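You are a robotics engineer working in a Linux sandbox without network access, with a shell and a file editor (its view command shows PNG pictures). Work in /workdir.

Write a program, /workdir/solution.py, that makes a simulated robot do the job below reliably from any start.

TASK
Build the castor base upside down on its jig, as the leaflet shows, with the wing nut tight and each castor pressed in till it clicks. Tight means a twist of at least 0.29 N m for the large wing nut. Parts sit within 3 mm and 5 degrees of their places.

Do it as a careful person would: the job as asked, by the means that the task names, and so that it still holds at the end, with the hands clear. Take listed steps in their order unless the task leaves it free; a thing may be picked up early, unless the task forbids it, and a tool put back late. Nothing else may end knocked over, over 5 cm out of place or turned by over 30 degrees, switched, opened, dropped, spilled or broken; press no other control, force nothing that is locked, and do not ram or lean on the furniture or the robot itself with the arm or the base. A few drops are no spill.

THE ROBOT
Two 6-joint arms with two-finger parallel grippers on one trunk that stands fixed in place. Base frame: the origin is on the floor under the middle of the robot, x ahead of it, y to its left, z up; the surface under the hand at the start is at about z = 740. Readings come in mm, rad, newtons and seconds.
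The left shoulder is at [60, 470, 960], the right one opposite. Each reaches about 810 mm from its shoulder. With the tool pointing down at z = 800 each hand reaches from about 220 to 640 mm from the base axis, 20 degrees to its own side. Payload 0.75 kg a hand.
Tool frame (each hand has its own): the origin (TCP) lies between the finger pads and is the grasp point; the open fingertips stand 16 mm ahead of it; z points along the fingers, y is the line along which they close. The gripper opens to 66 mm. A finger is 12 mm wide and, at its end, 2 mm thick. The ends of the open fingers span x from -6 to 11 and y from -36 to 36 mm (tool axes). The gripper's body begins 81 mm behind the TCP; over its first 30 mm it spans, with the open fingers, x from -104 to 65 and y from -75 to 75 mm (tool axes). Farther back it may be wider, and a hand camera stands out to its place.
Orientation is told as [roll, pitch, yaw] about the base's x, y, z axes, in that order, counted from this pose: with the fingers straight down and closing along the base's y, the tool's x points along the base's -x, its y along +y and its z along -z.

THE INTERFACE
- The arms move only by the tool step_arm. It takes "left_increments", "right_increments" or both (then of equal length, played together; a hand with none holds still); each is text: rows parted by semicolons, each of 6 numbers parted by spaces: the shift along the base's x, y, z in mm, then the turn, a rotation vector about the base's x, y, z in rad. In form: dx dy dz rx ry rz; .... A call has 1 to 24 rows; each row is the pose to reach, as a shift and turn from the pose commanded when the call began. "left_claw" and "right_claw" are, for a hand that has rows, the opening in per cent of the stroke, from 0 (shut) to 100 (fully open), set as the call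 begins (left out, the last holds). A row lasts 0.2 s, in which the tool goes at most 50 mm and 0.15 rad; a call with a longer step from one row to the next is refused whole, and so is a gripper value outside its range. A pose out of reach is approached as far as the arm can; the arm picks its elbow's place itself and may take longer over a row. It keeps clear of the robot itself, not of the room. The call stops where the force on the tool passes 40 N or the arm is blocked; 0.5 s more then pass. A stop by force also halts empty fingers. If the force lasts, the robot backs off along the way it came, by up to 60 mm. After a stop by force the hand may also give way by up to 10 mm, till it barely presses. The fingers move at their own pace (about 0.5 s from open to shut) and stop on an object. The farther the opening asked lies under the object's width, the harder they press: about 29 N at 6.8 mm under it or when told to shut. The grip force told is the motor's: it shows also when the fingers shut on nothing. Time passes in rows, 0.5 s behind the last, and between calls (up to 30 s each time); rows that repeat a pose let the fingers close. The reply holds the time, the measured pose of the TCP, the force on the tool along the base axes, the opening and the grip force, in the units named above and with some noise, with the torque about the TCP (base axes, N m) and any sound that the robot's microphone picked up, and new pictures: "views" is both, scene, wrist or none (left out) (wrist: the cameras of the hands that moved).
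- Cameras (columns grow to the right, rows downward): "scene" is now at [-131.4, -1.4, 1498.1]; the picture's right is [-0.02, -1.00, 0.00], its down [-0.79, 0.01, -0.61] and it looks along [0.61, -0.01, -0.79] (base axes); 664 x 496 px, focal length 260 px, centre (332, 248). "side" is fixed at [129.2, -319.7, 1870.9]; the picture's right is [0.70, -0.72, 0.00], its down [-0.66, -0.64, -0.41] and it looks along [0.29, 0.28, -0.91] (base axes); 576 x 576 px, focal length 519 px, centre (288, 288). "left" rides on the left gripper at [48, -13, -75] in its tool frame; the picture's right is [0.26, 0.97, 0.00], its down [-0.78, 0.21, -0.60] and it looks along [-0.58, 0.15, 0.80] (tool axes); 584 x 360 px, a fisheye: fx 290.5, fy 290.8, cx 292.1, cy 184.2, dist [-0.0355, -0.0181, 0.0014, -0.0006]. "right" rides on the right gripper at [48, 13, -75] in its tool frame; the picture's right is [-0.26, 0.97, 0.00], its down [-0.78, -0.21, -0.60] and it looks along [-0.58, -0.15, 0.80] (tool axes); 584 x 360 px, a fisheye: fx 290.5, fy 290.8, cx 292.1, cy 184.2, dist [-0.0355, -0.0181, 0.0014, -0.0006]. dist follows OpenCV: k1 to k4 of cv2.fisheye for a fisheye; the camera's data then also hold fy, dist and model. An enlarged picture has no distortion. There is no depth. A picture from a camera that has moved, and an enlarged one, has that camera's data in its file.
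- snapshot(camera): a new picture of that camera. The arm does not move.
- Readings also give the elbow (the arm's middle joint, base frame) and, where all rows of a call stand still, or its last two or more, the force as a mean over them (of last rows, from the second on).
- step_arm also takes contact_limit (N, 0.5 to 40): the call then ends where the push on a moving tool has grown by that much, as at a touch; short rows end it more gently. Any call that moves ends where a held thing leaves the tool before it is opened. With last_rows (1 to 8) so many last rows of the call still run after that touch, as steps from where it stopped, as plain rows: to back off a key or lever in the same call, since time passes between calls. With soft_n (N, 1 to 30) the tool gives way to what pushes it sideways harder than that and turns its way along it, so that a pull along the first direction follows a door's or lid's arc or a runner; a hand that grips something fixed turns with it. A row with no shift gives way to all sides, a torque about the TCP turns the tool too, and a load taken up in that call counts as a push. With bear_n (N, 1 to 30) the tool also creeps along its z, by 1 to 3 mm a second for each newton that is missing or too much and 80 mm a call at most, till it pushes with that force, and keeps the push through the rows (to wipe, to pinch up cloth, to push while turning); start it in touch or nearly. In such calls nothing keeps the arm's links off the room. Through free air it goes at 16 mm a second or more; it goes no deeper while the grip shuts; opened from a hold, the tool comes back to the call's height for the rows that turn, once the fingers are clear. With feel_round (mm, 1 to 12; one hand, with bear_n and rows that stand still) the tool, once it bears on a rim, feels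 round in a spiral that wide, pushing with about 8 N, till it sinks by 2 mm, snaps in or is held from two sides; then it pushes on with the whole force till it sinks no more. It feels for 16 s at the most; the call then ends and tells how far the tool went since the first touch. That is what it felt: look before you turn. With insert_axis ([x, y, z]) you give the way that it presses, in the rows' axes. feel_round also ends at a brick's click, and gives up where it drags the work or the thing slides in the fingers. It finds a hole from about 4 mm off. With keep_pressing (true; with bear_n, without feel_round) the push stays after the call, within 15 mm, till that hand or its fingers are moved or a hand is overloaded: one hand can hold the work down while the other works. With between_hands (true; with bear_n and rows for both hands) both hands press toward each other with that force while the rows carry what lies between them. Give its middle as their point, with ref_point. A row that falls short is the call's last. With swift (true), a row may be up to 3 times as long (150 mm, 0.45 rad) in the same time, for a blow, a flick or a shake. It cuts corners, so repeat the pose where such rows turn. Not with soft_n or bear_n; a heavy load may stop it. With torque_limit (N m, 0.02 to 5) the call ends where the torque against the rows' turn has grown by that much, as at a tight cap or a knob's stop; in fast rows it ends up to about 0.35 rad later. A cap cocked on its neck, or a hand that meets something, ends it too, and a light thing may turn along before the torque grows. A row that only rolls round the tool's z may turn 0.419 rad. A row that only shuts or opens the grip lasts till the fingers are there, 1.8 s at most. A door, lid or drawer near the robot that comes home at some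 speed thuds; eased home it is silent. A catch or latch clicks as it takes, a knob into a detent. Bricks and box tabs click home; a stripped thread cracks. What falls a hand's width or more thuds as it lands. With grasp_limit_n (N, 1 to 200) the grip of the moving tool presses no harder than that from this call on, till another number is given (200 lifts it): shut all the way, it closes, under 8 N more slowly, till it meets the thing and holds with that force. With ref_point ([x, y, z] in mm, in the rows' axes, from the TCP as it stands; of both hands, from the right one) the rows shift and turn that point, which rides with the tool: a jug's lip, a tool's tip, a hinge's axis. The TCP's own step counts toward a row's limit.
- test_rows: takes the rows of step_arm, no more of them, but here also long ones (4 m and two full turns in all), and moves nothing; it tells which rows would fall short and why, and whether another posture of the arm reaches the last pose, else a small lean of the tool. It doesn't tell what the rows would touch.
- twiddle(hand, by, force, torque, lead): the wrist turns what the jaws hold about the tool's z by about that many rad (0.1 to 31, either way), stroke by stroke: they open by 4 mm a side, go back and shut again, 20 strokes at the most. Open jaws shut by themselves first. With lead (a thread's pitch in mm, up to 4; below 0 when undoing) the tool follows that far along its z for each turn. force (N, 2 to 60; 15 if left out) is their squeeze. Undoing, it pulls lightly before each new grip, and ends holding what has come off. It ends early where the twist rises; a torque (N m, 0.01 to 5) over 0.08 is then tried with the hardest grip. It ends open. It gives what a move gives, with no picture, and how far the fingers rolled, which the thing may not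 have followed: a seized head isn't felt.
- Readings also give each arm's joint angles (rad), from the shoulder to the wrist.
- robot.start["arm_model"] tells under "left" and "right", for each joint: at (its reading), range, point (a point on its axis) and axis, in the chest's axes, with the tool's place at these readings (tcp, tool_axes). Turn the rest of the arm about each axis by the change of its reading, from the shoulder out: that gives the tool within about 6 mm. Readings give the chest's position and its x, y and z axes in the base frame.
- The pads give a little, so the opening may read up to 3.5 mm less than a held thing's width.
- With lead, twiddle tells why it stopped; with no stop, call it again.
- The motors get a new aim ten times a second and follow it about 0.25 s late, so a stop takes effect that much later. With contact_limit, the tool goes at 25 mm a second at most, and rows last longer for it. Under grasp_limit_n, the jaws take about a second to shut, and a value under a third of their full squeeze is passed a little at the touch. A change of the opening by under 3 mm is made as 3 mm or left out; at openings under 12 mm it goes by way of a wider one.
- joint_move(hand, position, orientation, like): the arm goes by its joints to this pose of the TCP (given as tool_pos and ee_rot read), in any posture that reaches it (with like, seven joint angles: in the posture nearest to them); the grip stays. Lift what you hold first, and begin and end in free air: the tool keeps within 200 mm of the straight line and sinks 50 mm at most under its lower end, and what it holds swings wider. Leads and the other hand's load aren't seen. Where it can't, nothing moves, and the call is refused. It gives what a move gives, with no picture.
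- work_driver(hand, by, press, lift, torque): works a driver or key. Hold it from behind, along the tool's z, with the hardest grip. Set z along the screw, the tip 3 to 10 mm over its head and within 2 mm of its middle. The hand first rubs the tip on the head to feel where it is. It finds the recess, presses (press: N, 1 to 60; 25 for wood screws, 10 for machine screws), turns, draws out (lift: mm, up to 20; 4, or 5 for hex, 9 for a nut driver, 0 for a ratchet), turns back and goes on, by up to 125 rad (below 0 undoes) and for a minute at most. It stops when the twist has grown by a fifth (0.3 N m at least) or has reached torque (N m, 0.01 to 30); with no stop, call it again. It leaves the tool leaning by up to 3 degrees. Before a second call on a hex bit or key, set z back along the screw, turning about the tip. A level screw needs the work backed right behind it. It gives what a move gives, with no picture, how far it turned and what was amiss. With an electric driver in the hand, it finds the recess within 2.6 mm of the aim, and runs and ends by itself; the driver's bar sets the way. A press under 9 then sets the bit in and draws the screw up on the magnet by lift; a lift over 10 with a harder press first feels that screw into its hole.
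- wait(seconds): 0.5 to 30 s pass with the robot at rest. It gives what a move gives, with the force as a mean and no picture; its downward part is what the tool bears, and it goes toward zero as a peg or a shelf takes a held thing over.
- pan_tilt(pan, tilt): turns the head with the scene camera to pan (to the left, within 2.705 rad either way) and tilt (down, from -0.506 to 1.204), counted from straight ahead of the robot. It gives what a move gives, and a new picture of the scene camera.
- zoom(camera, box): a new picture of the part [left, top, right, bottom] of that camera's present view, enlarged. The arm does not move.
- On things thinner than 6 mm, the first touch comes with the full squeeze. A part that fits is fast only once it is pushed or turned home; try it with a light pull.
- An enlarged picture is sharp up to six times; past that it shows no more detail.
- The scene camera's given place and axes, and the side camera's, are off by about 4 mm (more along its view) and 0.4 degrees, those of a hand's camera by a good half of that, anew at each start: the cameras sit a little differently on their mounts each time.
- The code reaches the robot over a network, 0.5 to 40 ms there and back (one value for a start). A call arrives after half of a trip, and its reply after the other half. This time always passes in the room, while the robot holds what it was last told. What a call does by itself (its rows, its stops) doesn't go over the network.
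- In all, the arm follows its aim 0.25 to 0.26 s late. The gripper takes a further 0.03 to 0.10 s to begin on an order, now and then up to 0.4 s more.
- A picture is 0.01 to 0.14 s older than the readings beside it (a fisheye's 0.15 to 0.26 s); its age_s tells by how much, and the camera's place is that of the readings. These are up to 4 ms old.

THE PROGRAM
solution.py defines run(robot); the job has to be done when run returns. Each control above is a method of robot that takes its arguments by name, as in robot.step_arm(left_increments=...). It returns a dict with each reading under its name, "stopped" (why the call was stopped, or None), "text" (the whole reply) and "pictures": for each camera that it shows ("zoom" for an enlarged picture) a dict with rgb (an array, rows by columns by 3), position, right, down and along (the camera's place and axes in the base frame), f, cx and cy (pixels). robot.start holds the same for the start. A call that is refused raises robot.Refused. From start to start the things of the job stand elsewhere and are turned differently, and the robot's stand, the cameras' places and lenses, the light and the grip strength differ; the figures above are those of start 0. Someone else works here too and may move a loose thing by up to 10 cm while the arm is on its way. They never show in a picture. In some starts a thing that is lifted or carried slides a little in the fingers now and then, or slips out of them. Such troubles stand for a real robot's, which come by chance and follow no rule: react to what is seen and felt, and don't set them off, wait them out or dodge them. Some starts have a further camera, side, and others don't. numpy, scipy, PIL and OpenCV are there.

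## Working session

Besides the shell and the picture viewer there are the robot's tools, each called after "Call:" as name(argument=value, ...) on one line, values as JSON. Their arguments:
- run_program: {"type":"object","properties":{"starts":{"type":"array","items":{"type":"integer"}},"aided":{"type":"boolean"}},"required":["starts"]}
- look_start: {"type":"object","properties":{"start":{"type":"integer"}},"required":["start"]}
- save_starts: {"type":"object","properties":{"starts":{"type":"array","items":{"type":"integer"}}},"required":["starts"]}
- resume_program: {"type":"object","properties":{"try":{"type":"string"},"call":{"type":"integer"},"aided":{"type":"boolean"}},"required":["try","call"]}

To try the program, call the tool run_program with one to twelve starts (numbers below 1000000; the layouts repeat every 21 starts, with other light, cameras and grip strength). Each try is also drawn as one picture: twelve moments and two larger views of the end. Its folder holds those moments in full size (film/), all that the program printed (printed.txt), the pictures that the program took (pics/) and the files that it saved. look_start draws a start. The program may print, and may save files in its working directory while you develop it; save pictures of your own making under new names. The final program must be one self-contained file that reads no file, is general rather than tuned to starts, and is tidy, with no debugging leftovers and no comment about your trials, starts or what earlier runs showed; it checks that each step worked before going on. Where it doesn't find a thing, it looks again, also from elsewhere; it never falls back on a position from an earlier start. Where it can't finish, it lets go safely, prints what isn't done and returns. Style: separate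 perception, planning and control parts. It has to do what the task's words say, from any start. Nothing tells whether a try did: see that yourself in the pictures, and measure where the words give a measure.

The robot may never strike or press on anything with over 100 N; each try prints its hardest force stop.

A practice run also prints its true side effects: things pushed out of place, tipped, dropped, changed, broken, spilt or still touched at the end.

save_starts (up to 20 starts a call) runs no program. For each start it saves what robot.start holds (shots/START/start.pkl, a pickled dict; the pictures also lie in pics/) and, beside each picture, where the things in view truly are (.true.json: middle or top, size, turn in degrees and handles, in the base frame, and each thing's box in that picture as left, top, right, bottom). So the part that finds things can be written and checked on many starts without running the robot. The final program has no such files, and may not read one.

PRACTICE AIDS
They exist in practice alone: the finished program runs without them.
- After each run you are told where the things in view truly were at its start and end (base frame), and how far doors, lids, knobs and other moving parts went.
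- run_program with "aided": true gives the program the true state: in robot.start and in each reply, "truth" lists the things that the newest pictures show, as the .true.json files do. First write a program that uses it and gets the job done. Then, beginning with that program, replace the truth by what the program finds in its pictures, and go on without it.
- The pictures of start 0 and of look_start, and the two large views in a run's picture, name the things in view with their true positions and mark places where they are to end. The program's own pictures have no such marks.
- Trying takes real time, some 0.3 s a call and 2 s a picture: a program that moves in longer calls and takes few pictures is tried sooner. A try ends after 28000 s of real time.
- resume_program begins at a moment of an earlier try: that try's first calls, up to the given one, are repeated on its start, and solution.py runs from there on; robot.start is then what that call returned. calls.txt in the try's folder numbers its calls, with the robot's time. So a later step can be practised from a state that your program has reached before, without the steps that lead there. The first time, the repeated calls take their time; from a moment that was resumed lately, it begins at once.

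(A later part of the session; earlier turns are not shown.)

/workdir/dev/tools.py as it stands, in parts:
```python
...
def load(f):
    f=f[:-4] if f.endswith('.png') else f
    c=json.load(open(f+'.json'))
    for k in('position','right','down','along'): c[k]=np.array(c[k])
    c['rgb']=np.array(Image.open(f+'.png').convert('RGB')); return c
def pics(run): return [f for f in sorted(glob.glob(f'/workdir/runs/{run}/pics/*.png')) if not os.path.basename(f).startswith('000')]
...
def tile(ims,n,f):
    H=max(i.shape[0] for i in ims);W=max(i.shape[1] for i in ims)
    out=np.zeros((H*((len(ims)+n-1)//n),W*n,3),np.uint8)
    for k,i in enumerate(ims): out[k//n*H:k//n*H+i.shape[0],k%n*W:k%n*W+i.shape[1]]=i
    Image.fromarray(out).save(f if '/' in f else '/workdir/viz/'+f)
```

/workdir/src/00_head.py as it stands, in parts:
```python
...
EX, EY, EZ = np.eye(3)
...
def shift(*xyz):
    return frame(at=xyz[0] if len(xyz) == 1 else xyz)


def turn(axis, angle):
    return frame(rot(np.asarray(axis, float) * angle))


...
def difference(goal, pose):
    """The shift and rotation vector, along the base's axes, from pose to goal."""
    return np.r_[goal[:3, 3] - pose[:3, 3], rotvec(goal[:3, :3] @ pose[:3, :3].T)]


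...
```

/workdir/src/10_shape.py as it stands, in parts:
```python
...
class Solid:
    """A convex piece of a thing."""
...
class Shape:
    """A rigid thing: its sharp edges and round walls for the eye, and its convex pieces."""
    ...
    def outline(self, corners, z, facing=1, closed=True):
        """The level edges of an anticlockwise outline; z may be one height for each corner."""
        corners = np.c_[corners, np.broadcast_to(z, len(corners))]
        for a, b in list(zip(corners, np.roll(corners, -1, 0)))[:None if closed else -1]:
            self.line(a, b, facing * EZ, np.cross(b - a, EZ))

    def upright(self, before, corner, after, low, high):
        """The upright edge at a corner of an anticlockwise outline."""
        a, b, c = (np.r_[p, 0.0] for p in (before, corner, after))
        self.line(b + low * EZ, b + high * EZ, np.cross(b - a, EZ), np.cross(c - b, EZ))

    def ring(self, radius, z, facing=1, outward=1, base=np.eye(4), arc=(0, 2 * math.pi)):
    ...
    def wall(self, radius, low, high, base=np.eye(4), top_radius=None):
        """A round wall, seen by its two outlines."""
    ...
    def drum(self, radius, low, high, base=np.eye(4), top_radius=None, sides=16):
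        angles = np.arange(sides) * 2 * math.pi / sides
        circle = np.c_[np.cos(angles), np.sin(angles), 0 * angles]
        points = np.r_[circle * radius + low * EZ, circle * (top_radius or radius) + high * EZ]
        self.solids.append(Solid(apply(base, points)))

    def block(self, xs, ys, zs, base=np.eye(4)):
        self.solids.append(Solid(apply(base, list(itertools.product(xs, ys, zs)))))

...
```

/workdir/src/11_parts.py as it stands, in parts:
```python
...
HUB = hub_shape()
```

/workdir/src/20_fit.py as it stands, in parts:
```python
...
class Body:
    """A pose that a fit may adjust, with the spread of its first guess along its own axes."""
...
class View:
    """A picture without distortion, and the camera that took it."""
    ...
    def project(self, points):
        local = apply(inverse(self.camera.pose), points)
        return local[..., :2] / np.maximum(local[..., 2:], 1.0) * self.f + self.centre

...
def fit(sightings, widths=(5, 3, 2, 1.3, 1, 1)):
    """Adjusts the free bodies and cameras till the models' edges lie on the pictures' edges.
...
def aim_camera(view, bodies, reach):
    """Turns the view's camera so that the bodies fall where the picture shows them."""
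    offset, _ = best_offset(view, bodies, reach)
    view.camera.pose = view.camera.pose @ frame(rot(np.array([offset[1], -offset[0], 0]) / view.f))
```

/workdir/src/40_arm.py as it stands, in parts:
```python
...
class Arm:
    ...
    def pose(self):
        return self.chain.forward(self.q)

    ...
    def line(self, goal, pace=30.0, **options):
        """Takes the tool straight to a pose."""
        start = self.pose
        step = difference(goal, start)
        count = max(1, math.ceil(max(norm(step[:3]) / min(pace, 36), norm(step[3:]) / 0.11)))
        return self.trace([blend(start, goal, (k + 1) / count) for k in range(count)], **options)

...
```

```bash
cd /workdir; cat dev/lib.py dev/sim.py dev/tools.py dev/mk.sh dev/xb.py dev/t1.py dev/e_model.py
```

```text
import glob,sys
sys.path.insert(0,'/workdir/dev')
for _f in sorted(glob.glob('/workdir/src/*.py')): exec(compile(open(_f).read(),_f,'exec'))
from tools import load,pics,tile,rect
import pickle,json,time,os
def draw(view,bodies,scale=1,crop=None,gamma=1,pad=15):
    im=cv2.resize((255*(view.rgb/255.)**gamma).astype(np.uint8),None,fx=scale,fy=scale,interpolation=cv2.INTER_CUBIC); allp=[]
    for b in bodies:
        pl,tg,_=visible_edges(view,b,bodies)
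        if not len(pl): continue
        px,n,_=edge_pixels(view,b,pl,tg); o,t=match_edges(view,px,n,1.)
        if crop is None or crop is True or b is crop: allp.append(px)
        for p,tt in zip(px,t):
            q=(p+.5)*scale-.5
            cv2.circle(im,(int(round(q[0])),int(round(q[1]))),1,(0,255,0) if tt>.4 else (255,0,0),-1)
    if crop is not None and allp:
        a=np.vstack(allp); lo=np.maximum((a.min(0)-pad)*scale,0).astype(int); hi=((a.max(0)+pad)*scale).astype(int)
        im=im[lo[1]:hi[1],lo[0]:hi[0]]
    return im
def shapefit(build,P,sight,free,iters=6,widths=(3,2,1.3,1,1,1),prior=3.):
    """build(P)->dict name->Shape; sight: [(view,[bodies with .kind])]; fits params `free` with all poses"""
    for it in range(iters):
        S=build(P)
        for v,g in sight:
            for b in g: b.shape=S[b.kind]
        dS=[build({**P,k:P[k]+1e-3}) for k in free]
        bodies=[b for b in dict.fromkeys(b for v,g in sight for b in(v.camera,*g)) if b.spread is not None]
        sl={b:slice(6*i,6*i+6) for i,b in enumerate(bodies)}; n=6*len(bodies); N=np.zeros((n+len(free),)*2); g_=np.zeros(len(N))
        N[n:,n:]=np.eye(len(free))/prior**2; w=widths[min(it,len(widths)-1)]; res=[]
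        for b in bodies:
            W=np.linalg.inv(b.spread); N[sl[b],sl[b]]=W; g_[sl[b]]=W@untwist(inverse(b.pose)@b.guess)
        for v,g in sight:
            for b in g:
                pl,tg,num=visible_edges(v,b,g)
                if not len(pl): continue
                px,nm,loc=edge_pixels(v,b,pl,tg); o,t=match_edges(v,px,nm,w)
                s=np.c_[nm,-(nm*loc[:,:2]).sum(1)/loc[:,2]]*v.f/loc[:,2:]
                J=np.zeros((len(pl),len(N))); own=s@(v.camera.pose[:3,:3].T@b.pose[:3,:3])
                if v.camera in sl: J[:,sl[v.camera]]=np.c_[-s,np.cross(s,loc)]
                if b in sl: J[:,sl[b]]=np.c_[own,np.cross(pl,own)]
                eye=apply(inverse(b.pose),v.camera.pose[:3,3])
                for k,d in enumerate(dS):
                    p2,_,n2=d[b.kind].facing(eye); m=dict(zip(n2,p2))
                    dp=np.array([m.get(i,p)-p for i,p in zip(num,pl)])/1e-3; dp[np.abs(dp).max(1)>500]=0
                    J[:,n+k]=(dp*own).sum(1)
                Wt=J.T*(t/w**2); N+=Wt@J; g_+=Wt@o; res.append(np.c_[o,t])
        C=np.linalg.inv(N); st=C@g_
        for b in bodies: b.pose=b.pose@twist(st[sl[b]])
        for k,name in enumerate(free): P[name]+=st[n+k]
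    r=np.vstack(res); print('rms',np.sqrt((r[:,0]**2*r[:,1]).sum()/r[:,1].sum()).round(3),'trust',r[:,1].mean().round(2))
    print({k:(round(float(P[k]),2),round(float(np.sqrt(C[n+i,n+i])),2)) for i,k in enumerate(free)})
    S=build(P)
    for v,g in sight:
        for b in g: b.shape=S[b.kind]
    return S
def kb(kind,S,pose,spread=None):
    b=Body(pose,spread,S[kind]); b.kind=kind; return b
# offline stand-ins for replaying logged pictures
from lib import *
class FakeRobot:
    class Refused(Exception): pass
    def __init__(s,n): s.start=pickle.load(open(f'/workdir/shots/{n}/start.pkl','rb'))
def logview(rig,l):
    a=getattr(rig,l['h']); a.read(l); v=View(l['pic'],Body(a.pose@a.mount)); v.covers=[(b.shape,inverse(a.mount)@b.pose,True) for b in a.fingers()]; return a,v
def calib_from(rig,L,hubxy,verbose=True):
    hub=Body(shift(*hubxy,740),None,HUB); cal=Calibration(rig.arms,hub); seen=set()
    for l in L:
        a,v=logview(rig,l); t=time.time(); m=find_mount(v,a.mount,a.fingers())
        if m: cal.add(a,m,False)
        g=v.camera.pose.copy(); ok=find_camera(v,hub,.05 if a in seen else .2); 
        if ok: cal.add(a,v.camera,True); seen.add(a)
        t1=time.time(); r=cal.solve()
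        if verbose: print(a.side,bool(m),ok,round(hub.support,2),(difference(v.camera.pose,g)*[1,1,1,57,57,57]).round(1),r.round(1)[-2:],'%.2f %.2f'%(t1-t,time.time()-t1))
    return hub,cal
import numpy as np, cv2, json, glob, os
from PIL import Image
np.set_printoptions(precision=3,suppress=True,linewidth=170)
def load(f):
    f=f[:-4] if f.endswith('.png') else f
    c=json.load(open(f+'.json'))
    for k in('position','right','down','along'): c[k]=np.array(c[k])
    c['rgb']=np.array(Image.open(f+'.png').convert('RGB')); return c
def pics(run): return [f for f in sorted(glob.glob(f'/workdir/runs/{run}/pics/*.png')) if not os.path.basename(f).startswith('000')]
def proj(c,P):
    d=np.asarray(P,float)-c['position']; z=d@c['along']
    return np.stack([c['cx']+c['f']*(d@c['right'])/z,c['cy']+c['f']*(d@c['down'])/z],-1)
def back(c,uv,z):
    uv=np.asarray(uv,float)
    d=c['along']+(uv[...,:1]-c['cx'])/c['f']*c['right']+(uv[...,1:]-c['cy'])/c['f']*c['down']
    return c['position']+d*((z-c['position'][2])/d[...,2:])
def rect(c,ctr,yaw,hw,hh,s=5,grid=10,gamma=1):
    xs=np.arange(-hw*s,hw*s)/s; ys=-np.arange(-hh*s,hh*s)/s
    X,Y=np.meshgrid(xs,ys); a=np.radians(yaw)
    P=np.stack([ctr[0]+X*np.cos(a)-Y*np.sin(a),ctr[1]+X*np.sin(a)+Y*np.cos(a),X*0+ctr[2]],-1)
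    uv=(proj(c,P)-.5).astype(np.float32)
    im=cv2.remap(c['rgb'],uv[...,0],uv[...,1],cv2.INTER_CUBIC)
    im=(255*(im/255.)**gamma).astype(np.uint8)
    if grid:
        for x in range(-(hw//grid)*grid,hw,grid):
            for y in range(-(hh//grid)*grid,hh,grid):
                cv2.circle(im,(int((x+hw)*s),int((hh-y)*s)),2 if x*y==0 else 1,(255,0,0),-1)
    return im
def tile(ims,n,f):
    H=max(i.shape[0] for i in ims);W=max(i.shape[1] for i in ims)
    out=np.zeros((H*((len(ims)+n-1)//n),W*n,3),np.uint8)
    for k,i in enumerate(ims): out[k//n*H:k//n*H+i.shape[0],k%n*W:k%n*W+i.shape[1]]=i
    Image.fromarray(out).save(f if '/' in f else '/workdir/viz/'+f)
#!/bin/bash
# experiment build: all finished src pieces + xb + experiment
cd /workdir; cat $(ls src/*.py | grep -v '^src/9') dev/xb.py "$@" > solution.py; python3 -m py_compile solution.py && echo built
import pickle,time
np.set_printoptions(precision=3,suppress=True,linewidth=170)
def aimR(az,tilt,roll=0): return rot(EZ*az)@rot(-EY*tilt)@DOWN@rot(EZ*roll)
class XB:
    def __init__(s,robot):
        s.r=robot; s.last=robot.start; s.scene=robot.start.get('pictures',{}).get('scene'); s.log=[]
        s.ch={h:Chain(robot.start['arm_model'][h],[0,0,960]) for h in('left','right')}
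        s.cmd={h:s.pose(h) for h in s.ch}
    def pose(s,h): return frame(Rotation.from_euler('xyz',s.last[h+'_ee_rot']).as_matrix()@DOWN,s.last[h+'_tool_pos'])
    def q(s,h): return np.array(s.last[h+'_joint angles'])[Chain.JOINTS]
    def rec(s,tag,**k): s.log.append(dict(tag=tag,cmd={h:c.copy() for h,c in s.cmd.items()},**{a:b for a,b in s.last.items() if a not in('pictures','arm_model')},**k))
    def send(s,h,poses,claw=None,**k):
        if claw is not None: k[h+'_claw']=claw
        for i in range(0,len(poses),24):
            rows=[difference(p,s.cmd[h]) for p in poses[i:i+24]]
            s.last=s.r.step_arm(**{h+'_increments':';'.join(' '.join('%.4f'%v for v in r) for r in rows)},**k)
            s.cmd[h]=poses[i:i+24][-1]; s.rec('move',h=h)
            if s.last['stopped']: s.cmd[h]=s.pose(h); break
        return s.last
    def lin(s,h,T,step=35,hold=0,**k):
        d=difference(T,s.cmd[h]); n=max(1,math.ceil(max(norm(d[:3])/step,norm(d[3:])/.12)))
        return s.send(h,[blend(s.cmd[h],T,min(1,(i+1)/n)) for i in range(n+hold)],**k)
    def joint(s,h,q1,hold=0,**k):
        c=s.ch[h]; q0=c.nearest(s.cmd[h],s.q(h)); q0=s.q(h) if q0 is None else q0
        n=1
        while True:
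            ps=[s.cmd[h]]+[c.forward(q0+(q1-q0)*(i+1)/n) for i in range(n)]
            ds=np.array([difference(a,b) for a,b in zip(ps[1:],ps)])
            if np.linalg.norm(ds[:,:3],axis=1).max()<48 and np.linalg.norm(ds[:,3:],axis=1).max()<.145 and abs(q1-q0).max()/n<.25: break
            n+=1
        return s.send(h,ps[1:]+ps[-1:]*hold,**k)
    def go(s,h,T,**k): return s.joint(h,s.ch[h].nearest(T,s.q(h)*[1,1,1,.3,1,.3]),**k)
    def look(s,pan,tilt):
        r=s.r.pan_tilt(pan=pan,tilt=tilt); s.scene=r['pictures']['scene']; s.last=r
    def zoom(s,P,f):
        u,v=View(s.scene).project(P); H,W=s.scene['rgb'].shape[:2]; k=min(6,f/s.scene['f'])
        return s.r.zoom(camera='scene',box=[u-W/2/k,v-H/2/k,u+W/2/k,v+H/2/k])['pictures']['zoom']
    def wz(s,h,box=(92,0,492,360),tag='pic'):
        p=s.r.zoom(camera=h,box=list(box))['pictures']['zoom']; s.rec(tag,h=h,pic=p); return p
    def save(s): pickle.dump(s.log,open('log.pkl','wb'))
    def campose(s,h,point,az,elev,dist,roll=0):
        """tool pose whose camera sees point (22 deg off the tool z) from azimuth az (direction of sight), elev above the horizon"""
        R=aimR(az,math.pi/2-elev-22*DEG,roll); cam=np.array([48,13*(1 if h=='right' else -1),-75.]); d=np.array([-math.sin(22*DEG),0,math.cos(22*DEG)])
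        return frame(R,np.array(point,float)-R@(cam+d*dist))
    def safe(s,h,T,z=930,**k):
        if norm(T[:3,3]-s.cmd[h][:3,3])>30:
            if s.cmd[h][2,3]<z-60: s.lin(h,raised(s.cmd[h],60),step=45)
            if T[2,3]<z-60: s.go(h,raised(T,60)); return s.lin(h,T,hold=2,**k)
        return s.go(h,T,hold=2,**k)
    def calib(s,h,hub):
        c=s.ch[h]; az=heading(hub-c.shoulder)
        for daz,el,d,roll in((0,60,230,0),(.7,45,220,0),(-.7,45,220,0),(0,30,260,0),(0,60,230,1.3),(0,60,230,-1.3)):
            T=s.campose(h,hub,az+daz,el*DEG,d,roll); q=c.nearest(T,np.array([0,0,1.5,0,1,0]))
            if q is None or q[4]<.3: print('skip',h,daz,el,roll,q); continue
            s.joint(h,q,hold=2); s.wz(h,tag='cal')
from sim import *
log=pickle.load(open('/workdir/runs/008_start0/log.pkl','rb')); rig=Rig(FakeRobot(0))
hub,cal=calib_from(rig,[l for l in log if l['tag']=='cal'],(505,10)); print(untwist(hub.pose),[a.chain.offsets/DEG for a in rig.arms],[a.mount[:3,3] for a in rig.arms])
log=pickle.load(open('/workdir/runs/005_start0/log.pkl','rb')); E=[]
for l in [l for l in log if l['tag']=='pic'][::3]:
    a,v=logview(rig,l); g=v.camera.pose.copy(); ok=find_camera(v,hub,.05); print(a.side,a.q.round(1),ok,(difference(v.camera.pose@inverse(a.mount),g@inverse(a.mount))*[1,1,1,57,57,57]).round(2))
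def run(robot):
    b=XB(robot); hub=np.array([500,15,790.])
    park={'left':frame(aimR(.3,0),[330,550,1080]),'right':frame(aimR(-.3,0),[330,-550,1080])}
    for h in park: b.go(h,park[h])
    for h in park:
        b.calib(h,hub); b.go(h,park[h])
    box=(146,0,438,230)
    def views(h,name,P,specs):
        for az,el,d in specs:
            T=b.campose(h,P,az*DEG,el*DEG,d); q=b.ch[h].nearest(T,np.array([0,0,1.5,0,1,0]))
            if q is None or q[4]<.25 or b.ch[h].nearest(raised(T,60),q) is None: print('skip',name,az,el,q); continue
            b.safe(h,T); b.wz(h,(200,30,384,190) if name not in('leg','disc') else box,tag=name)
    views('right','castor',[448,-515,761],[(0,65,160),(-60,35,190),(45,30,190),(-25,25,200)])
    views('right','nut',[300,-372,750],[(20,65,150),(90,35,170),(-50,40,170)])
    views('right','washer',[330,-250,760],[(40,65,150),(90,35,180),(-30,40,180)])
    views('right','bush',[484,-227,752],[(30,65,150),(90,35,180)])
    views('right','lying',[290,-140,752],[(50,65,170),(100,40,190)])
    views('right','disc',[670,-269,748],[(20,50,200),(40,30,210)])
    b.safe('right',park['right'])
    views('left','leg',[405,237,765],[(-40,65,220),(-90,40,220),(5,35,240),(-130,45,240)])
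    views('left','head',[330,230,765],[(-40,50,160),(-90,40,170)])
    # fingers
    b.safe('left',frame(aimR(0,0),[420,300,1000])); b.go('left',frame(aimR(0,1.2),[560,150,1100]))
    b.go('right',frame(aimR(0,1.2),[560,-200,1100]))
    for claw in(100,50,0):
        for h in park: b.send(h,[b.cmd[h]]*3,claw=claw); b.wz(h,tag='finger')
    b.go('right',frame(aimR(math.pi/2,math.pi/2-.3),[420,-130,1050]),claw=100)
    for roll in(0,1.57,2.9):
        b.go('left',frame(aimR(0,0,roll),[400,90,1000]),claw=100,hold=2); b.wz('right',(0,0,584,360),tag='grip'); b.wz('right',(92,0,492,360),tag='grip')
    b.save()
```

```bash
cd /workdir; cat dev/m_leg.py dev/m_castor.py dev/m_small.py; ls start0/pics shots/0 shots/0/* runs/003_start0 runs/003_start0/* | head -80
```

```text
from sim import *
log=pickle.load(open('/workdir/runs/008_start0/log.pkl','rb')); rig=Rig(FakeRobot(0))
hub,cal=calib_from(rig,[l for l in log if l['tag']=='cal'],(505,10),False)
P=dict(back=-89,sh=-75.8,root=-62.6,head=15.5,neck=8.5,w0=18,w1=13,h0=40,h1=27.5,H=40,Hs=38.4,sx=72,R=17,r=9.75,wall=3,end=3,zh=3.5,zb0=3.5,zb1=3.5,zs=3.5)
def build(P):
    globals().update({'_'+k:v for k,v in P.items()}); s=Shape(2.); x1=_sx-13
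    half=[(x1,_w1,_h1),(_root,_w0,_h0),(_root,_neck,_H),(_sh,_neck,_H),(_sh,_head,_H),(_back,_head,_H)]
    o=np.array(half+[(x,-y,z) for x,y,z in half[::-1]]); 
    s.outline(o[:,:2],o[:,2],closed=False); zz=np.array([_zb1,_zb0,_zh,_zh,_zh,_zh]);zz=np.r_[zz,zz[::-1]]; s.outline(o[:,:2],zz,-1,closed=False)
    for k in range(1,len(o)-1):
        if k not in(2,3,8,9): s.upright(*o[k-1:k+2,:2],zz[k],o[k,2])
    f=lambda x:(x,_w0+(_w1-_w0)*(x-_root)/(x1-_root)-_wall,_h0+(_h1-_h0)*(x-_root)/(x1-_root))
    a,b=np.array(f(_root+_end)),np.array(f(x1-3)); m=np.array([1,-1,1])
    for p,q in((a,b),(a*m,b*m),(a,a*m)): s.line(p,q,EZ,EZ)
    so=shift(_sx,0,0); s.ring(_R,_Hs,base=so); s.ring(_r,_Hs,outward=-1,base=so); s.ring(_R,_zs,-1,base=so,arc=(-2.3,2.3)); s.wall(_R,_zs,_Hs,so); s.drum(_R,0,_Hs,so)
    s.block((_back,_sh),(-_head,_head),(0,_H)); s.block((_sh,_root),(-_neck,_neck),(0,_H))
    s.solids.append(Solid([(x,y*k,z*u) for x,y,z in half[:2] for k in(1,-1) for u in(0,1)]))
    return {'leg':s}
S=build(P); T=[(405,237,5),(338,379,-111),(452,390,89),(514,373,90),(646,360,-109)]
legs=[kb('leg',S,frame(rot(EZ*a*DEG),[x-3.6,y+3.3,740]),[4,4,.05,1e-4,1e-4,.03]) for x,y,a in T]
L=[l for l in log if l['tag']=='leg']+[l for l in pickle.load(open('/workdir/runs/008_start0/log.pkl','rb')) if l['tag']=='cal' and l['h']=='left'][:0]
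sight=[]
for l in L:
    a,v=logview(rig,l); v.camera=Body(v.camera.pose,[1.5,1.5,1.5,.004,.004,.004]); aim_camera(v,legs,15); sight.append((v,legs))
fit(sight,(6,4,3,2,2))
S=shapefit(build,P,sight,[k for k in P if k not in('back','sx')],iters=10,widths=(4,3,3,2,2,1.5,1.3,1,1))
for b in legs: print(untwist(b.pose)*[1,1,1,57.3,57.3,57.3])
pickle.dump((P,[b.pose for b in legs],[v.camera.pose for v,g in sight]),open('leg.pkl','wb'))
tile([draw(v,g,1.4) for v,g in sight[:4]],2,'a.png')

for v,g in sight: print(difference(v.camera.pose,v.camera.guess)*[1,1,1,57,57,57])
from sim import *
log=pickle.load(open('/workdir/runs/008_start0/log.pkl','rb')); rig=Rig(FakeRobot(0))
hub,cal=calib_from(rig,[l for l in log if l['tag']=='cal'],(505,10),False)
V=[logview(rig,l)[1] for l in log if l['tag']=='castor']+[logview(rig,l)[1] for l in log if l['tag']=='washer'][1:2]
k=584/450
w=V[0].on_level(np.array([362,306])*k,782); tip=V[0].on_level(np.array([170,205])*k,761); col=V[0].on_level(np.array([235,252])*k,761)
z=unit(col-tip); w[2]=761; x=unit((w-col)-((w-col)@z)*z); print(norm(col-tip),(w-col)@x,(w-col)@z,col,w)
pose=frame(np.c_[x,np.cross(z,x),z],col)
P=dict(L=22,rs=5.2,rt=3.8,ch=2,rc=8,hc=1.6,rb=8.4,wx=15.5,wz=27.5,R=20,Rf=18.3,Rc=15.7,yo=21,yc=19.3,yi=9,g0=-17.3,g1=-15.6,Rh=22.6,yh=5.5)
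def build(P):
    globals().update({'_'+k:v for k,v in P.items()}); s=Shape(1.5)
    s.wall(_rs,-_L+_ch,0); s.ring(_rt,-_L,-1); s.ring(_rs,-_L+_ch,-1); s.drum(_rs,-_L+1,0); s.ring(_rc,0,-1); s.ring(_rc,_hc,1); s.drum(_rc,0,_hc); s.wall(_rb,_hc+.5,14); s.drum(_rb,_hc,25)
    s.ring(_rs,_g0);s.ring(_rs,_g1)
    for sg in(1,-1):
        b=shift(_wx,0,_wz)@turn(EX,-sg*math.pi/2)
        s.ring(_Rc,_yo,base=b); s.ring(_Rh,_yh,base=b,arc=(-.25,1.6) if sg>0 else (-1.6,.25)); s.ring(_Rf,_yo,base=b); s.ring(_R,_yc,base=b); s.ring(_R,_yi,-1,base=b); s.wall(_R,_yi,_yc,b); s.drum(_R,_yi,_yc,b,sides=24); s.drum(_R,_yc,_yo,b,_Rf,sides=24)
    s.drum(19,-8.5,8.5,shift(_wx,0,_wz)@turn(EX,math.pi/2))
    return {'c':s}
S=build(P); c=kb('c',S,pose,level_spread(pose,3,.1,.001,.05)); 
for v in V: v.camera=Body(v.camera.pose,[1.,1.,1.,.003,.003,.003])
fit([(V[0],[c])],(10,8,6,4,3)); aim_camera(V[1],[c],40); sight=[(V[0],[c]),(V[1],[c])]
S=shapefit(build,P,sight,list(P),iters=12,widths=(6,5,4,3,3,2,2,1.5,1.3,1,1))
print(c.pose)
tile([draw(v,g,2.5,True,.6) for v,g in sight],2,'a.png')
from sim import *
log=pickle.load(open('/workdir/runs/008_start0/log.pkl','rb')); rig=Rig(FakeRobot(0))
hub,cal=calib_from(rig,[l for l in log if l['tag']=='cal'],(505,10),False)
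def views(tag): 
    V=[logview(rig,l)[1] for l in log if l['tag']==tag]
    for v in V: v.camera=Body(v.camera.pose,[1.,1.,1.,.003,.003,.003])
    return V
old=pickle.load(open('/workdir/runs/004_start0/log.pkl','rb')); Z=[f for f in pics('004_start0') if 'zoom' in f]
def oldview(k):
    a,v=logview(rig,{**old[k],'h':'right','pic':load(Z[3*k+1])}); v.camera=Body(v.camera.pose,[1.,1.,1.,.003,.003,.003]); return v
k=584/450; N=views('nut'); W=views('washer')[:2]; ims=[]
def place(v,px,z): p=v.on_level(np.array(px)*k,z); return p[:2]
# nut
c=place(N[0],[271,188],754); a=heading(place(N[0],[298,285],762)-place(N[0],[241,100],762)); print(c,a,norm(place(N[0],[298,295],762)-place(N[0],[241,85],762)))
def ext(s,o,t):
    for sg in(1,-1):
        p=np.array([(x*sg,y,z) for x,z in o for y in(t,-t)]); s.solids.append(Solid(p))
        for (x0,z0),(x1,z1) in zip(o,o[1:]):
            n=unit([(z1-z0)*sg,0,-(x1-x0)])
            for y in(t,-t): s.line((x0*sg,y,z0),(x1*sg,y,z1),n,(0,y,0))
PN=dict(R0=11,R1=9.8,h=14,r=4.5,t=2,x0=9.5,z0=3,x1=20,z1=10,x2=22.5,z2=17,x3=21,z3=23,x4=15,z4=23,x5=6.5,z5=14)
def bn(P):
    globals().update({'_'+k:v for k,v in P.items()}); s=Shape(1.2)
    s.ring(_R1,_h); s.ring(_r,_h,outward=-1); s.wall(_R0,0,_h,top_radius=_R1); s.ring(_R0,0,-1); s.drum(_R0,0,_h,top_radius=_R1)
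    ext(s,[(P['x%d'%i],P['z%d'%i]) for i in range(6)],_t); return {'n':s}
S=bn(PN); n=kb('n',S,frame(rot(EZ*a),[*c,740]),[3,3,.1,1e-3,1e-3,.1]); sight=[(v,[n]) for v in N+[oldview(4)]]
fit(sight[:1],(6,4,3))
for v,g in sight[1:]: aim_camera(v,g,30)
shapefit(bn,PN,sight,list(PN),iters=12,widths=(8,6,5,4,3,3,2,2,1.5,1.3,1,1),prior=1.5); ims+=[draw(v,g,2,True) for v,g in sight]
# washer
PW=dict(R=15,r=5.4,z1=24.8,z0=22.3,pr=4.5,pz=31,sr=9,b=20,bz=12)
def bw(P):
    globals().update({'_'+k:v for k,v in P.items()}); s=Shape(1.5)
    s.ring(_R,_z1); s.ring(_R,_z0,-1); s.ring(_r,_z1,outward=-1); s.drum(_R,_z0,_z1,sides=24); s.ring(_pr,_pz); s.wall(_pr,_z1,_pz); s.drum(_pr,_z1,_pz); s.wall(_sr,_bz,_z0); s.ring(_sr,_bz,-1); s.drum(_sr,_bz,_z0)
    o=np.array([(1,1),(-1,1),(-1,-1),(1,-1)])*_b; s.outline(o,_bz); s.outline(o,0,-1); s.block((-_b,_b),(-_b,_b),(0,_bz)); return {'w':s}
S=bw(PW); w=kb('w',S,shift(*place(W[0],[278,228],764.8),740),[3,3,.1,1e-3,1e-3,.02]); sight=[(v,[w]) for v in W+[oldview(5)]]
fit(sight[:1],(6,4,3))
for v,g in sight[1:]: aim_camera(v,g,30)
shapefit(bw,PW,sight,[k for k in PW if k not in('z1',)],iters=12,widths=(8,6,5,4,3,3,2,2,1.5,1.3,1,1),prior=1.5); ims+=[draw(v,g,1.5,True) for v,g in sight[:2]]; print(w.pose[:3,3])
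# bush
PB=dict(R=12.5,t=2.5,H=25,rb=8.3,r=5.3,rc=6.5,zc=1.2,zb=1.5)
def bb(P):
    globals().update({'_'+k:v for k,v in P.items()}); s=Shape(1.2)
    s.ring(_R,_H); s.ring(_R,_H-_t,-1); s.drum(_R,_H-_t,_H,sides=24); s.ring(_rc,_H,outward=-1); s.ring(_r,_H-_zc,outward=-1); s.wall(_rb,_zb,_H-_t); s.ring(_rb,_zb,-1); s.drum(_rb,0,_H-_t); return {'b':s}
S=bb(PB); sight=[]
for v,xy in((views('washer')[1],(358,-165)),(oldview(2),(358,-165)),(oldview(4),(279,-311)),(oldview(6),(484,-227)),(views('nut')[1],(279,-311))):
    b=kb('b',S,shift(xy[0]-3.6,xy[1]+3.3,740),[3,3,.1,1e-3,1e-3,1e-3]); aim_camera(v,[b],.06*v.f); sight.append((v,[b]))
shapefit(bb,PB,sight,[k for k in PB if k not in('R','H')],iters=10,widths=(5,4,3,3,2,2,1.5,1.3,1,1),prior=1); ims+=[draw(v,g,4,True) for v,g in sight[:3]]
# disc
PD=dict(R=52,t=4,H=16,rb=18,r=5.4)
def bd(P):
    globals().update({'_'+k:v for k,v in P.items()}); s=Shape(2)
    s.ring(_R,_t); s.ring(_R,0,-1); s.drum(_R,0,_t,sides=36); s.ring(_rb,_H); s.ring(_rb,_t,-1); s.wall(_rb,_t,_H); s.drum(_rb,_t,_H,sides=24); s.ring(_r,_H,outward=-1); return {'d':s}
S=bd(PD); d=kb('d',S,shift(666.4,-265.7,740),[2,2,.1,1e-3,1e-3,1e-3]); v=oldview(7); aim_camera(v,[d],20)
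shapefit(bd,PD,[(v,[d])],['t','rb','r','H'],iters=8,widths=(5,4,3,2,1.5,1.3,1,1),prior=2); ims.append(draw(v,[d],1.5,True))
tile([cv2.resize(i,None,fx=400/max(i.shape),fy=400/max(i.shape),interpolation=cv2.INTER_AREA) for i in ims],5,'a.png')
runs/003_start0/calls.txt
runs/003_start0/film.png
runs/003_start0/printed.txt
runs/003_start0/solution.py
shots/0/start.pkl

runs/003_start0:
calls.txt
film
film.png
pics
printed.txt
solution.py

runs/003_start0/film:
00_0s.png
01_0s.png
02_5s.png
03_5s.png
04_5s.png
05_12s.png
06_12s.png
07_13s.png
08_13s.png
09_13s.png
10_13s.png
11_13s.png

runs/003_start0/pics:
000_left.json
000_left.png
000_right.json
000_right.png
000_scene.json
000_scene.png
000_side.json
000_side.png
007_scene.json
007_scene.png
008_zoom.json
008_zoom.png
009_zoom.json
009_zoom.png
010_zoom.json
010_zoom.png
011_zoom.json
011_zoom.png
012_zoom.json
012_zoom.png
013_zoom.json
013_zoom.png
014_zoom.json
014_zoom.png

shots/0:
pics
start.pkl

shots/0/pics:
000_left.json
000_left.png
000_left.true.json
000_right.json
000_right.png
000_right.true.json
000_scene.json
000_scene.png
000_scene.true.json
000_side.json
000_side.png
000_side.true.json

start0/pics:
000_left.json
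000_left.png
000_right.json
000_right.png
000_scene.json
000_scene.png
000_side.json
```

View /workdir/start0/pics/000_scene.png

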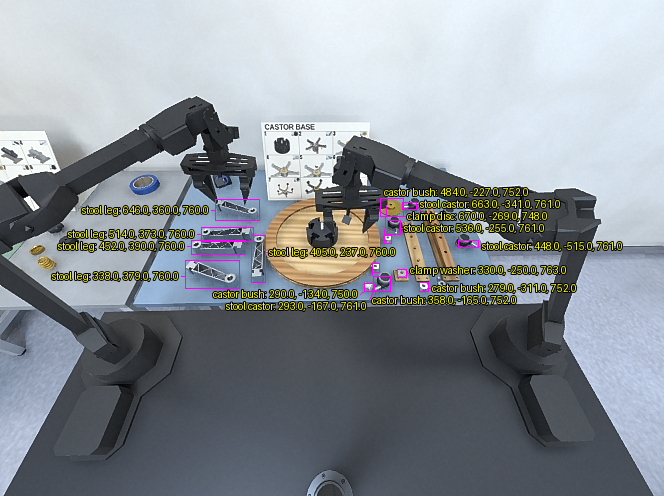

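```bash
cd /workdir; cat dev/e_survey.py; python3 -c "
import sys; sys.path.insert(0,'dev')
from tools import *
for f in pics('003_start0'):
    c=load(f); print(f[-14:],c['rgb'].shape,c['f'],c['position'],c['along'])
"; cat shots/0/pics/000_scene.true.json | head -c 1500
```

```text
def run(robot):
    b=Bot(robot); t=time.time()
    for h,s in(('left',1),('right',-1)):
        b.go(h,[330,s*480,1100],Rz(0)@DOWN)
        r=b.go(h,[130,s*740,1100],Rz(s*1.3)@DOWN)
        print(b.pose(h),fk(h,r[h+'_joint angles']))
    print(time.time()-t)
    b.look(0,0.85)
    f=b.scene['f']
    b.zoom([480,-70,750],460/f)
    b.zoom([510,-70,790],1500/f)
    b.zoom([510,-70,770],1100/f)
    b.zoom([380,300,760],1200/f)
    b.zoom([620,300,760],1300/f)
    b.zoom([360,-420,760],1200/f)
    b.zoom([630,-420,760],1350/f)
    print(time.time()-t)
    print(b.last['text'])
/007_scene.png (496, 664, 3) 259.6 [-128.1    0.  1502.8] [ 0.659  0.001 -0.752]
s/008_zoom.png (496, 664, 3) 460.1 [-128.1    0.  1502.8] [ 0.659  0.001 -0.752]
s/009_zoom.png (496, 664, 3) 1500.3 [-128.1    0.  1502.8] [ 0.659  0.001 -0.752]
s/010_zoom.png (496, 664, 3) 1099.7 [-128.1    0.  1502.8] [ 0.659  0.001 -0.752]
s/011_zoom.png (496, 664, 3) 1200.1 [-128.1    0.  1502.8] [ 0.659  0.001 -0.752]
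s/012_zoom.png (496, 664, 3) 1300.1 [-128.1    0.  1502.8] [ 0.659  0.001 -0.752]
s/013_zoom.png (496, 664, 3) 1199.6 [-128.1    0.  1502.8] [ 0.659  0.001 -0.752]
s/014_zoom.png (496, 664, 3) 1349.8 [-128.1    0.  1502.8] [ 0.659  0.001 -0.752]
{"time_s": 0.0, "things": [{"name": "stool leg", "centre": [405.0, 237.0, 760.0], "size": [178.0, 36.0, 40.0], "yaw": 5.0, "tilt": 0, "foot_top_z": [740.0, 780.0], "box": [251, 235, 265, 282]}, {"name": "castor bush", "centre": [279.0, -311.0, 752.0], "size": [25.0, 25.0, 25.0], "yaw": 180.0, "tilt": 0, "foot_top_z": [740.0, 765.0], "box": [419, 282, 428, 291]}, {"name": "stool leg", "centre": [338.0, 379.0, 760.0], "size": [178.0, 36.0, 40.0], "yaw": -111.0, "tilt": 0, "foot_top_z": [740.0, 780.0], "box": [185, 260, 239, 288]}, {"name": "castor bush", "centre": [358.0, -165.0, 752.0], "size": [25.0, 25.0, 25.0], "yaw": -89.0, "tilt": 0, "foot_top_z": [740.0, 765.0], "box": [372, 263, 379, 272]}, {"name": "stool leg", "centre": [452.0, 390.0, 760.0], "size": [178.0, 36.0, 40.0], "yaw": 89.0, "tilt": 0, "foot_top_z": [740.0, 780.0], "box": [191, 240, 245, 254]}, {"name": "castor bush", "centre": [290.0, -134.0, 750.0], "size": [25.0, 25.0, 25.0], "yaw": -36.0, "tilt": 78, "foot_top_z": [732.0, 767.0], "box": [364, 283, 373, 291]}, {"name": "stool leg", "centre": [514.0, 373.0, 760.0], "size": [178.0, 36.0, 40.0], "yaw": 90.0, "tilt": 0, "foot_top_z": [740.0, 780.0], "box": [201, 227, 253, 241]}, {"name": "castor bush", "centre": [597.0, -15.0, 764.0], "size": [25.0, 25.0, 25.0], "yaw": 129.0, "tilt": 0, "foot_top_z": [752.0, 777.0]}, {"name": "stool leg", "centre": [646.0, 360.0, 760.0], "size": [178.0, 36.0, 40.0], "yaw": -109.0, "tilt": 0, "foot_top_z": [740.0, 780.0], "box"
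```

View /workdir/runs/003_start0/pics/008_zoom.png

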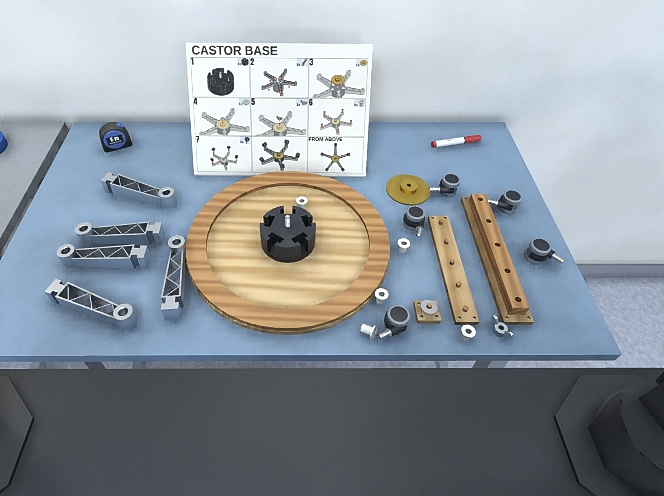

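```bash
cd /workdir; python3 -c "
import sys; sys.path.insert(0,'dev')
from tools import *
ims=[]
for k in range(1,10):
    c=load(pics('003_start%d'%k)[1]); ims.append(c['rgb'][120:370,10:640])
tile(ims,2,'a.png')
"
```

```text
(no output)
```

View /workdir/viz/a.png

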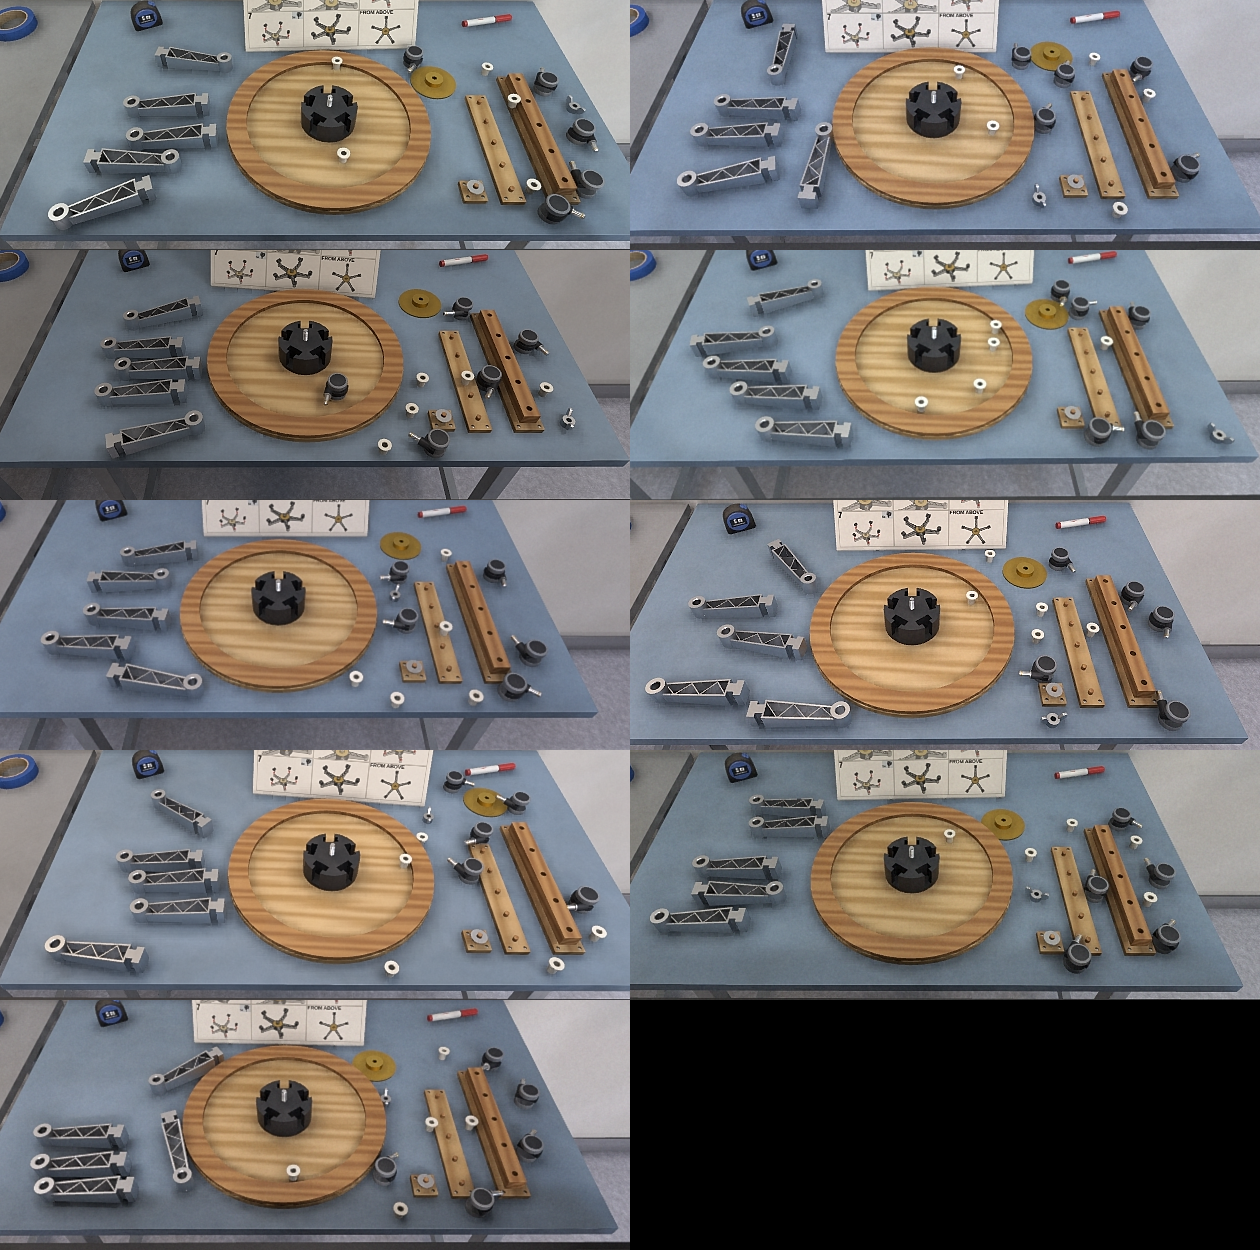

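```bash
cd /workdir; cat >> src/11_parts.py <<'EOF'


LEG_SEAT, SOCKET, SOCKET_TOP = 122.5, 72.0, 38.4    # a leg's middle from the stud; along and up a leg


def leg_shape():
    """A leg. Origin: the middle of its underside; x: from the T-shaped head to the socket."""
    leg = Shape(2.0)
    half = [(59, 13.08, 27.6), (-63.03, 18.03, 40), (-63.03, 8.6, 40), (-75.83, 8.6, 40),
            (-75.83, 15.47, 40), (-89, 15.47, 40)]
    corners = np.array(half + [(x, -y, z) for x, y, z in half[::-1]])
    leg.outline(corners[:, :2], corners[:, 2], closed=False)
    leg.outline(corners[:, :2], 3.8, -1, closed=False)
    for k in (1, 4, 5, 6, 7, 10):
        leg.upright(*corners[k - 1:k + 2, :2], 3.8, 40)
    near, far, mirror = np.array([-59.8, 14.7, 39.7]), np.array([56, 10.0, 27.9]), [1, -1, 1]
    for a, b in ((near, far), (near * mirror, far * mirror), (near, near * mirror)):
        leg.line(a, b, EZ, EZ)
    socket = shift(SOCKET, 0, 0)
    leg.ring(16.93, SOCKET_TOP, base=socket)
    leg.ring(9.45, SOCKET_TOP, outward=-1, base=socket)
    leg.ring(16.93, 3.8, -1, base=socket, arc=(-2.3, 2.3))
    leg.wall(16.93, 3.8, SOCKET_TOP, socket)
    leg.drum(16.93, 0, SOCKET_TOP, socket)
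    leg.block((-89, -75.83), (-15.47, 15.47), (0, 40))
    leg.block((-75.83, -63.03), (-8.6, 8.6), (0, 40))
    leg.solids.append(Solid([(x, y * side, z * up) for x, y, z in half[:2]
                             for side in (1, -1) for up in (0, 1)]))
    return leg


STEM, AXLE = 21.3, np.array([14.1, 0.0, 29.0])      # a castor's stem length and its axle's middle


def castor_shape():
    """A castor. Origin: on the stem, under its collar; z: away from the stem's tip; y: the axle."""
    castor = Shape(1.5)
    castor.wall(5.02, 1.6 - STEM, 0)
    castor.ring(3.4, -STEM, -1)
    castor.ring(5.02, 1.6 - STEM, -1)
    castor.drum(5.02, 1 - STEM, 0, sides=10)
    castor.ring(8.0, 0, -1)
    castor.ring(8.0, 1.7)
    castor.wall(8.4, 2.2, 14)
    castor.drum(8.2, 0, 25, sides=12)
    for side in (1, -1):
        wheel = shift(AXLE) @ turn(EX, -side * math.pi / 2)
        castor.ring(16.07, 21.2, base=wheel)
        castor.ring(20, 19.56, base=wheel)
        castor.ring(20, 10, -1, base=wheel)
        castor.wall(20, 10, 19.56, wheel)
        castor.ring(22.7, 5.45, base=wheel, arc=sorted((-0.25 * side, 1.6 * side)))
        castor.drum(20, 10, 19.56, wheel, sides=20)
        castor.drum(20, 19.56, 21.2, wheel, 18.5, sides=12)
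    arc = np.linspace(-0.25, 1.8, 8)
    hood = np.r_[np.c_[np.cos(arc), 0 * arc, -np.sin(arc)] * 22.7, [[0, 0, 5]]] + AXLE
    castor.solids.append(Solid(np.r_[hood + 5.45 * EY, hood - 5.45 * EY]))
    return castor


BUSH_TOP, FLANGE = 25.0, 2.7


def bush_shape():
    """A bush. Origin: the middle of its narrow end; z: toward the flange."""
    bush = Shape(1.3)
    bush.ring(12.5, BUSH_TOP)
    bush.ring(12.5, BUSH_TOP - FLANGE, -1)
    bush.drum(12.5, BUSH_TOP - FLANGE, BUSH_TOP, sides=20)
    bush.ring(6.5, BUSH_TOP, outward=-1)
    bush.wall(8.02, 1.8, BUSH_TOP - FLANGE)
    bush.ring(8.02, 1.8, -1)
    bush.ring(5.3, 0, -1, outward=-1)
    bush.drum(8.02, 0.3, BUSH_TOP - FLANGE)
    return bush


def nut_shape():
    """The wing nut. Origin: the middle of its seat; x: along the wings."""
    nut = Shape(1.3)
    nut.ring(11.5, 14.15)
    nut.ring(5.3, 14.15, outward=-1)
    nut.wall(11.5, 0, 14.15)
    nut.ring(11.5, 0, -1)
    nut.drum(11.5, 0, 14.15)
    wing = [(9.6, 2.8), (19.2, 6.2), (24.8, 16), (24, 24.7), (16.4, 24.85), (8, 12.6)]
    for side in (1, -1):
        nut.solids.append(Solid([(x * side, y, z) for x, z in wing for y in (2.33, -2.33)]))
        for ((x0, z0), (x1, z1)), y in itertools.product(zip(wing, wing[1:]), (2.33, -2.33)):
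            nut.line((x0 * side, y, z0), (x1 * side, y, z1), ((z1 - z0) * side, 0, x0 - x1), (0, y, 0))
    return nut


WASHER_TOP, WASHER_REST = 2.5, 22.3                 # its thickness, and its height on its stand


def washer_shape():
    washer = Shape(1.5)
    washer.ring(15, WASHER_TOP)
    washer.ring(15, 0, -1)
    washer.ring(5.3, WASHER_TOP, outward=-1)
    for k in range(6):
        washer.block((5.3, 14), (-5.3, 5.3), (0, WASHER_TOP), turn(EZ, k * math.pi / 3))
    return washer


def stand_shape():
    """The washer's stand."""
    stand = Shape(2.0)
    corners = np.array([(1, 1), (-1, 1), (-1, -1), (1, -1)]) * 21.85
    stand.outline(corners, 11.75)
    stand.outline(corners, 0, -1)
    stand.block((-21.85, 21.85), (-21.85, 21.85), (0, 11.75))
    stand.wall(11.5, 11.75, WASHER_REST)
    stand.drum(11.5, 11.75, WASHER_REST)
    stand.ring(4.6, 30.3)
    stand.drum(4.6, WASHER_REST, 30.3, sides=10)
    return stand


DISC_TOP = 16.0


def disc_shape():
    """The clamp disc. Origin: the middle of its flat side; z: toward the boss."""
    disc = Shape(2.5)
    disc.ring(52, 3.8)
    disc.ring(52, 0, -1)
    disc.drum(52, 0, 3.8, sides=32)
    disc.step = 1.5
    disc.ring(20, DISC_TOP)
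    disc.ring(20, 3.8, -1)
    disc.wall(20, 3.8, DISC_TOP)
    disc.drum(20, 3.8, DISC_TOP, sides=24)
    disc.ring(5.4, DISC_TOP, outward=-1)
    return disc


LEG, CASTOR, BUSH, NUT = leg_shape(), castor_shape(), bush_shape(), nut_shape()
WASHER, STAND, DISC = washer_shape(), stand_shape(), disc_shape()
EOF
cat > dev/m_rack.py <<'EOF'
from sim import *
ims=[]
for k in (0,5):
    F=pics('003_start%d'%k); V=[View(load(f)) for f in F[1:]]
    tr=json.load(open(f'/workdir/shots/{k}/pics/000_scene.true.json'))['things']
    w=[t for t in tr if 'washer' in t['name']][0]['centre']; hub=Body(shift(w[0]+170,w[1]+265,740),None,HUB); print(w)
    cam=Body(V[0].told,[5,5,5,.01,.01,.01])
    for v in V: v.camera=cam
    aim_camera(V[0],[hub],8); fit([(v,[hub]) for v in V[:3]],(6,4,3,2,1.3,1)); print(hub.support,difference(cam.pose,cam.guess))
    def ortho(v,z,x0,x1,y0,y1,s=2.5):
        X,Y=np.meshgrid(np.arange(x0,x1,1/s),np.arange(y1,y0,-1/s)); P=np.stack([X+hub.pose[0,3],Y+hub.pose[1,3],X*0+740+z],-1)
        uv=v.project(P).astype(np.float32); im=cv2.remap(v.rgb,uv,None,cv2.INTER_CUBIC)
        for x in range(x0,x1,20):
            for y in range(y1,y0,-20): cv2.circle(im,(int((x-x0)*s),int((y1-y)*s)),2 if x%100==0 and y%100==0 else 1,(255,0,0),-1)
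        return im
    if k==0:
        for z in (0,):
            a=ortho(V[5],z,-240,160,-500,-220); b=ortho(V[6],z,-240,160,-500,-220); ims.append(np.where(a.sum(2,keepdims=True)>255*1.0+0,a,np.maximum(a,b)) if 0 else np.where((a[...,1:].sum(2,keepdims=True)>0),a,b))
        pickle.dump((cam.pose,hub.pose),open('/workdir/dev/cam0.pkl','wb'))
        ims.append(np.hstack([V[5].rgb[:,:500],V[6].rgb[:,100:600]]))
tile(ims,1,'a.png')
EOF
cd dev && python3 m_rack.py
```

```text
[330.0, -250.0, 763.0]
0.7966673014860561 [-3.735 -2.138  1.283 -0.003 -0.005 -0.005]
[380.0, -250.0, 763.0]
0.7828925152663029 [-3.316 -0.209  3.37  -0.007 -0.006 -0.003]
```

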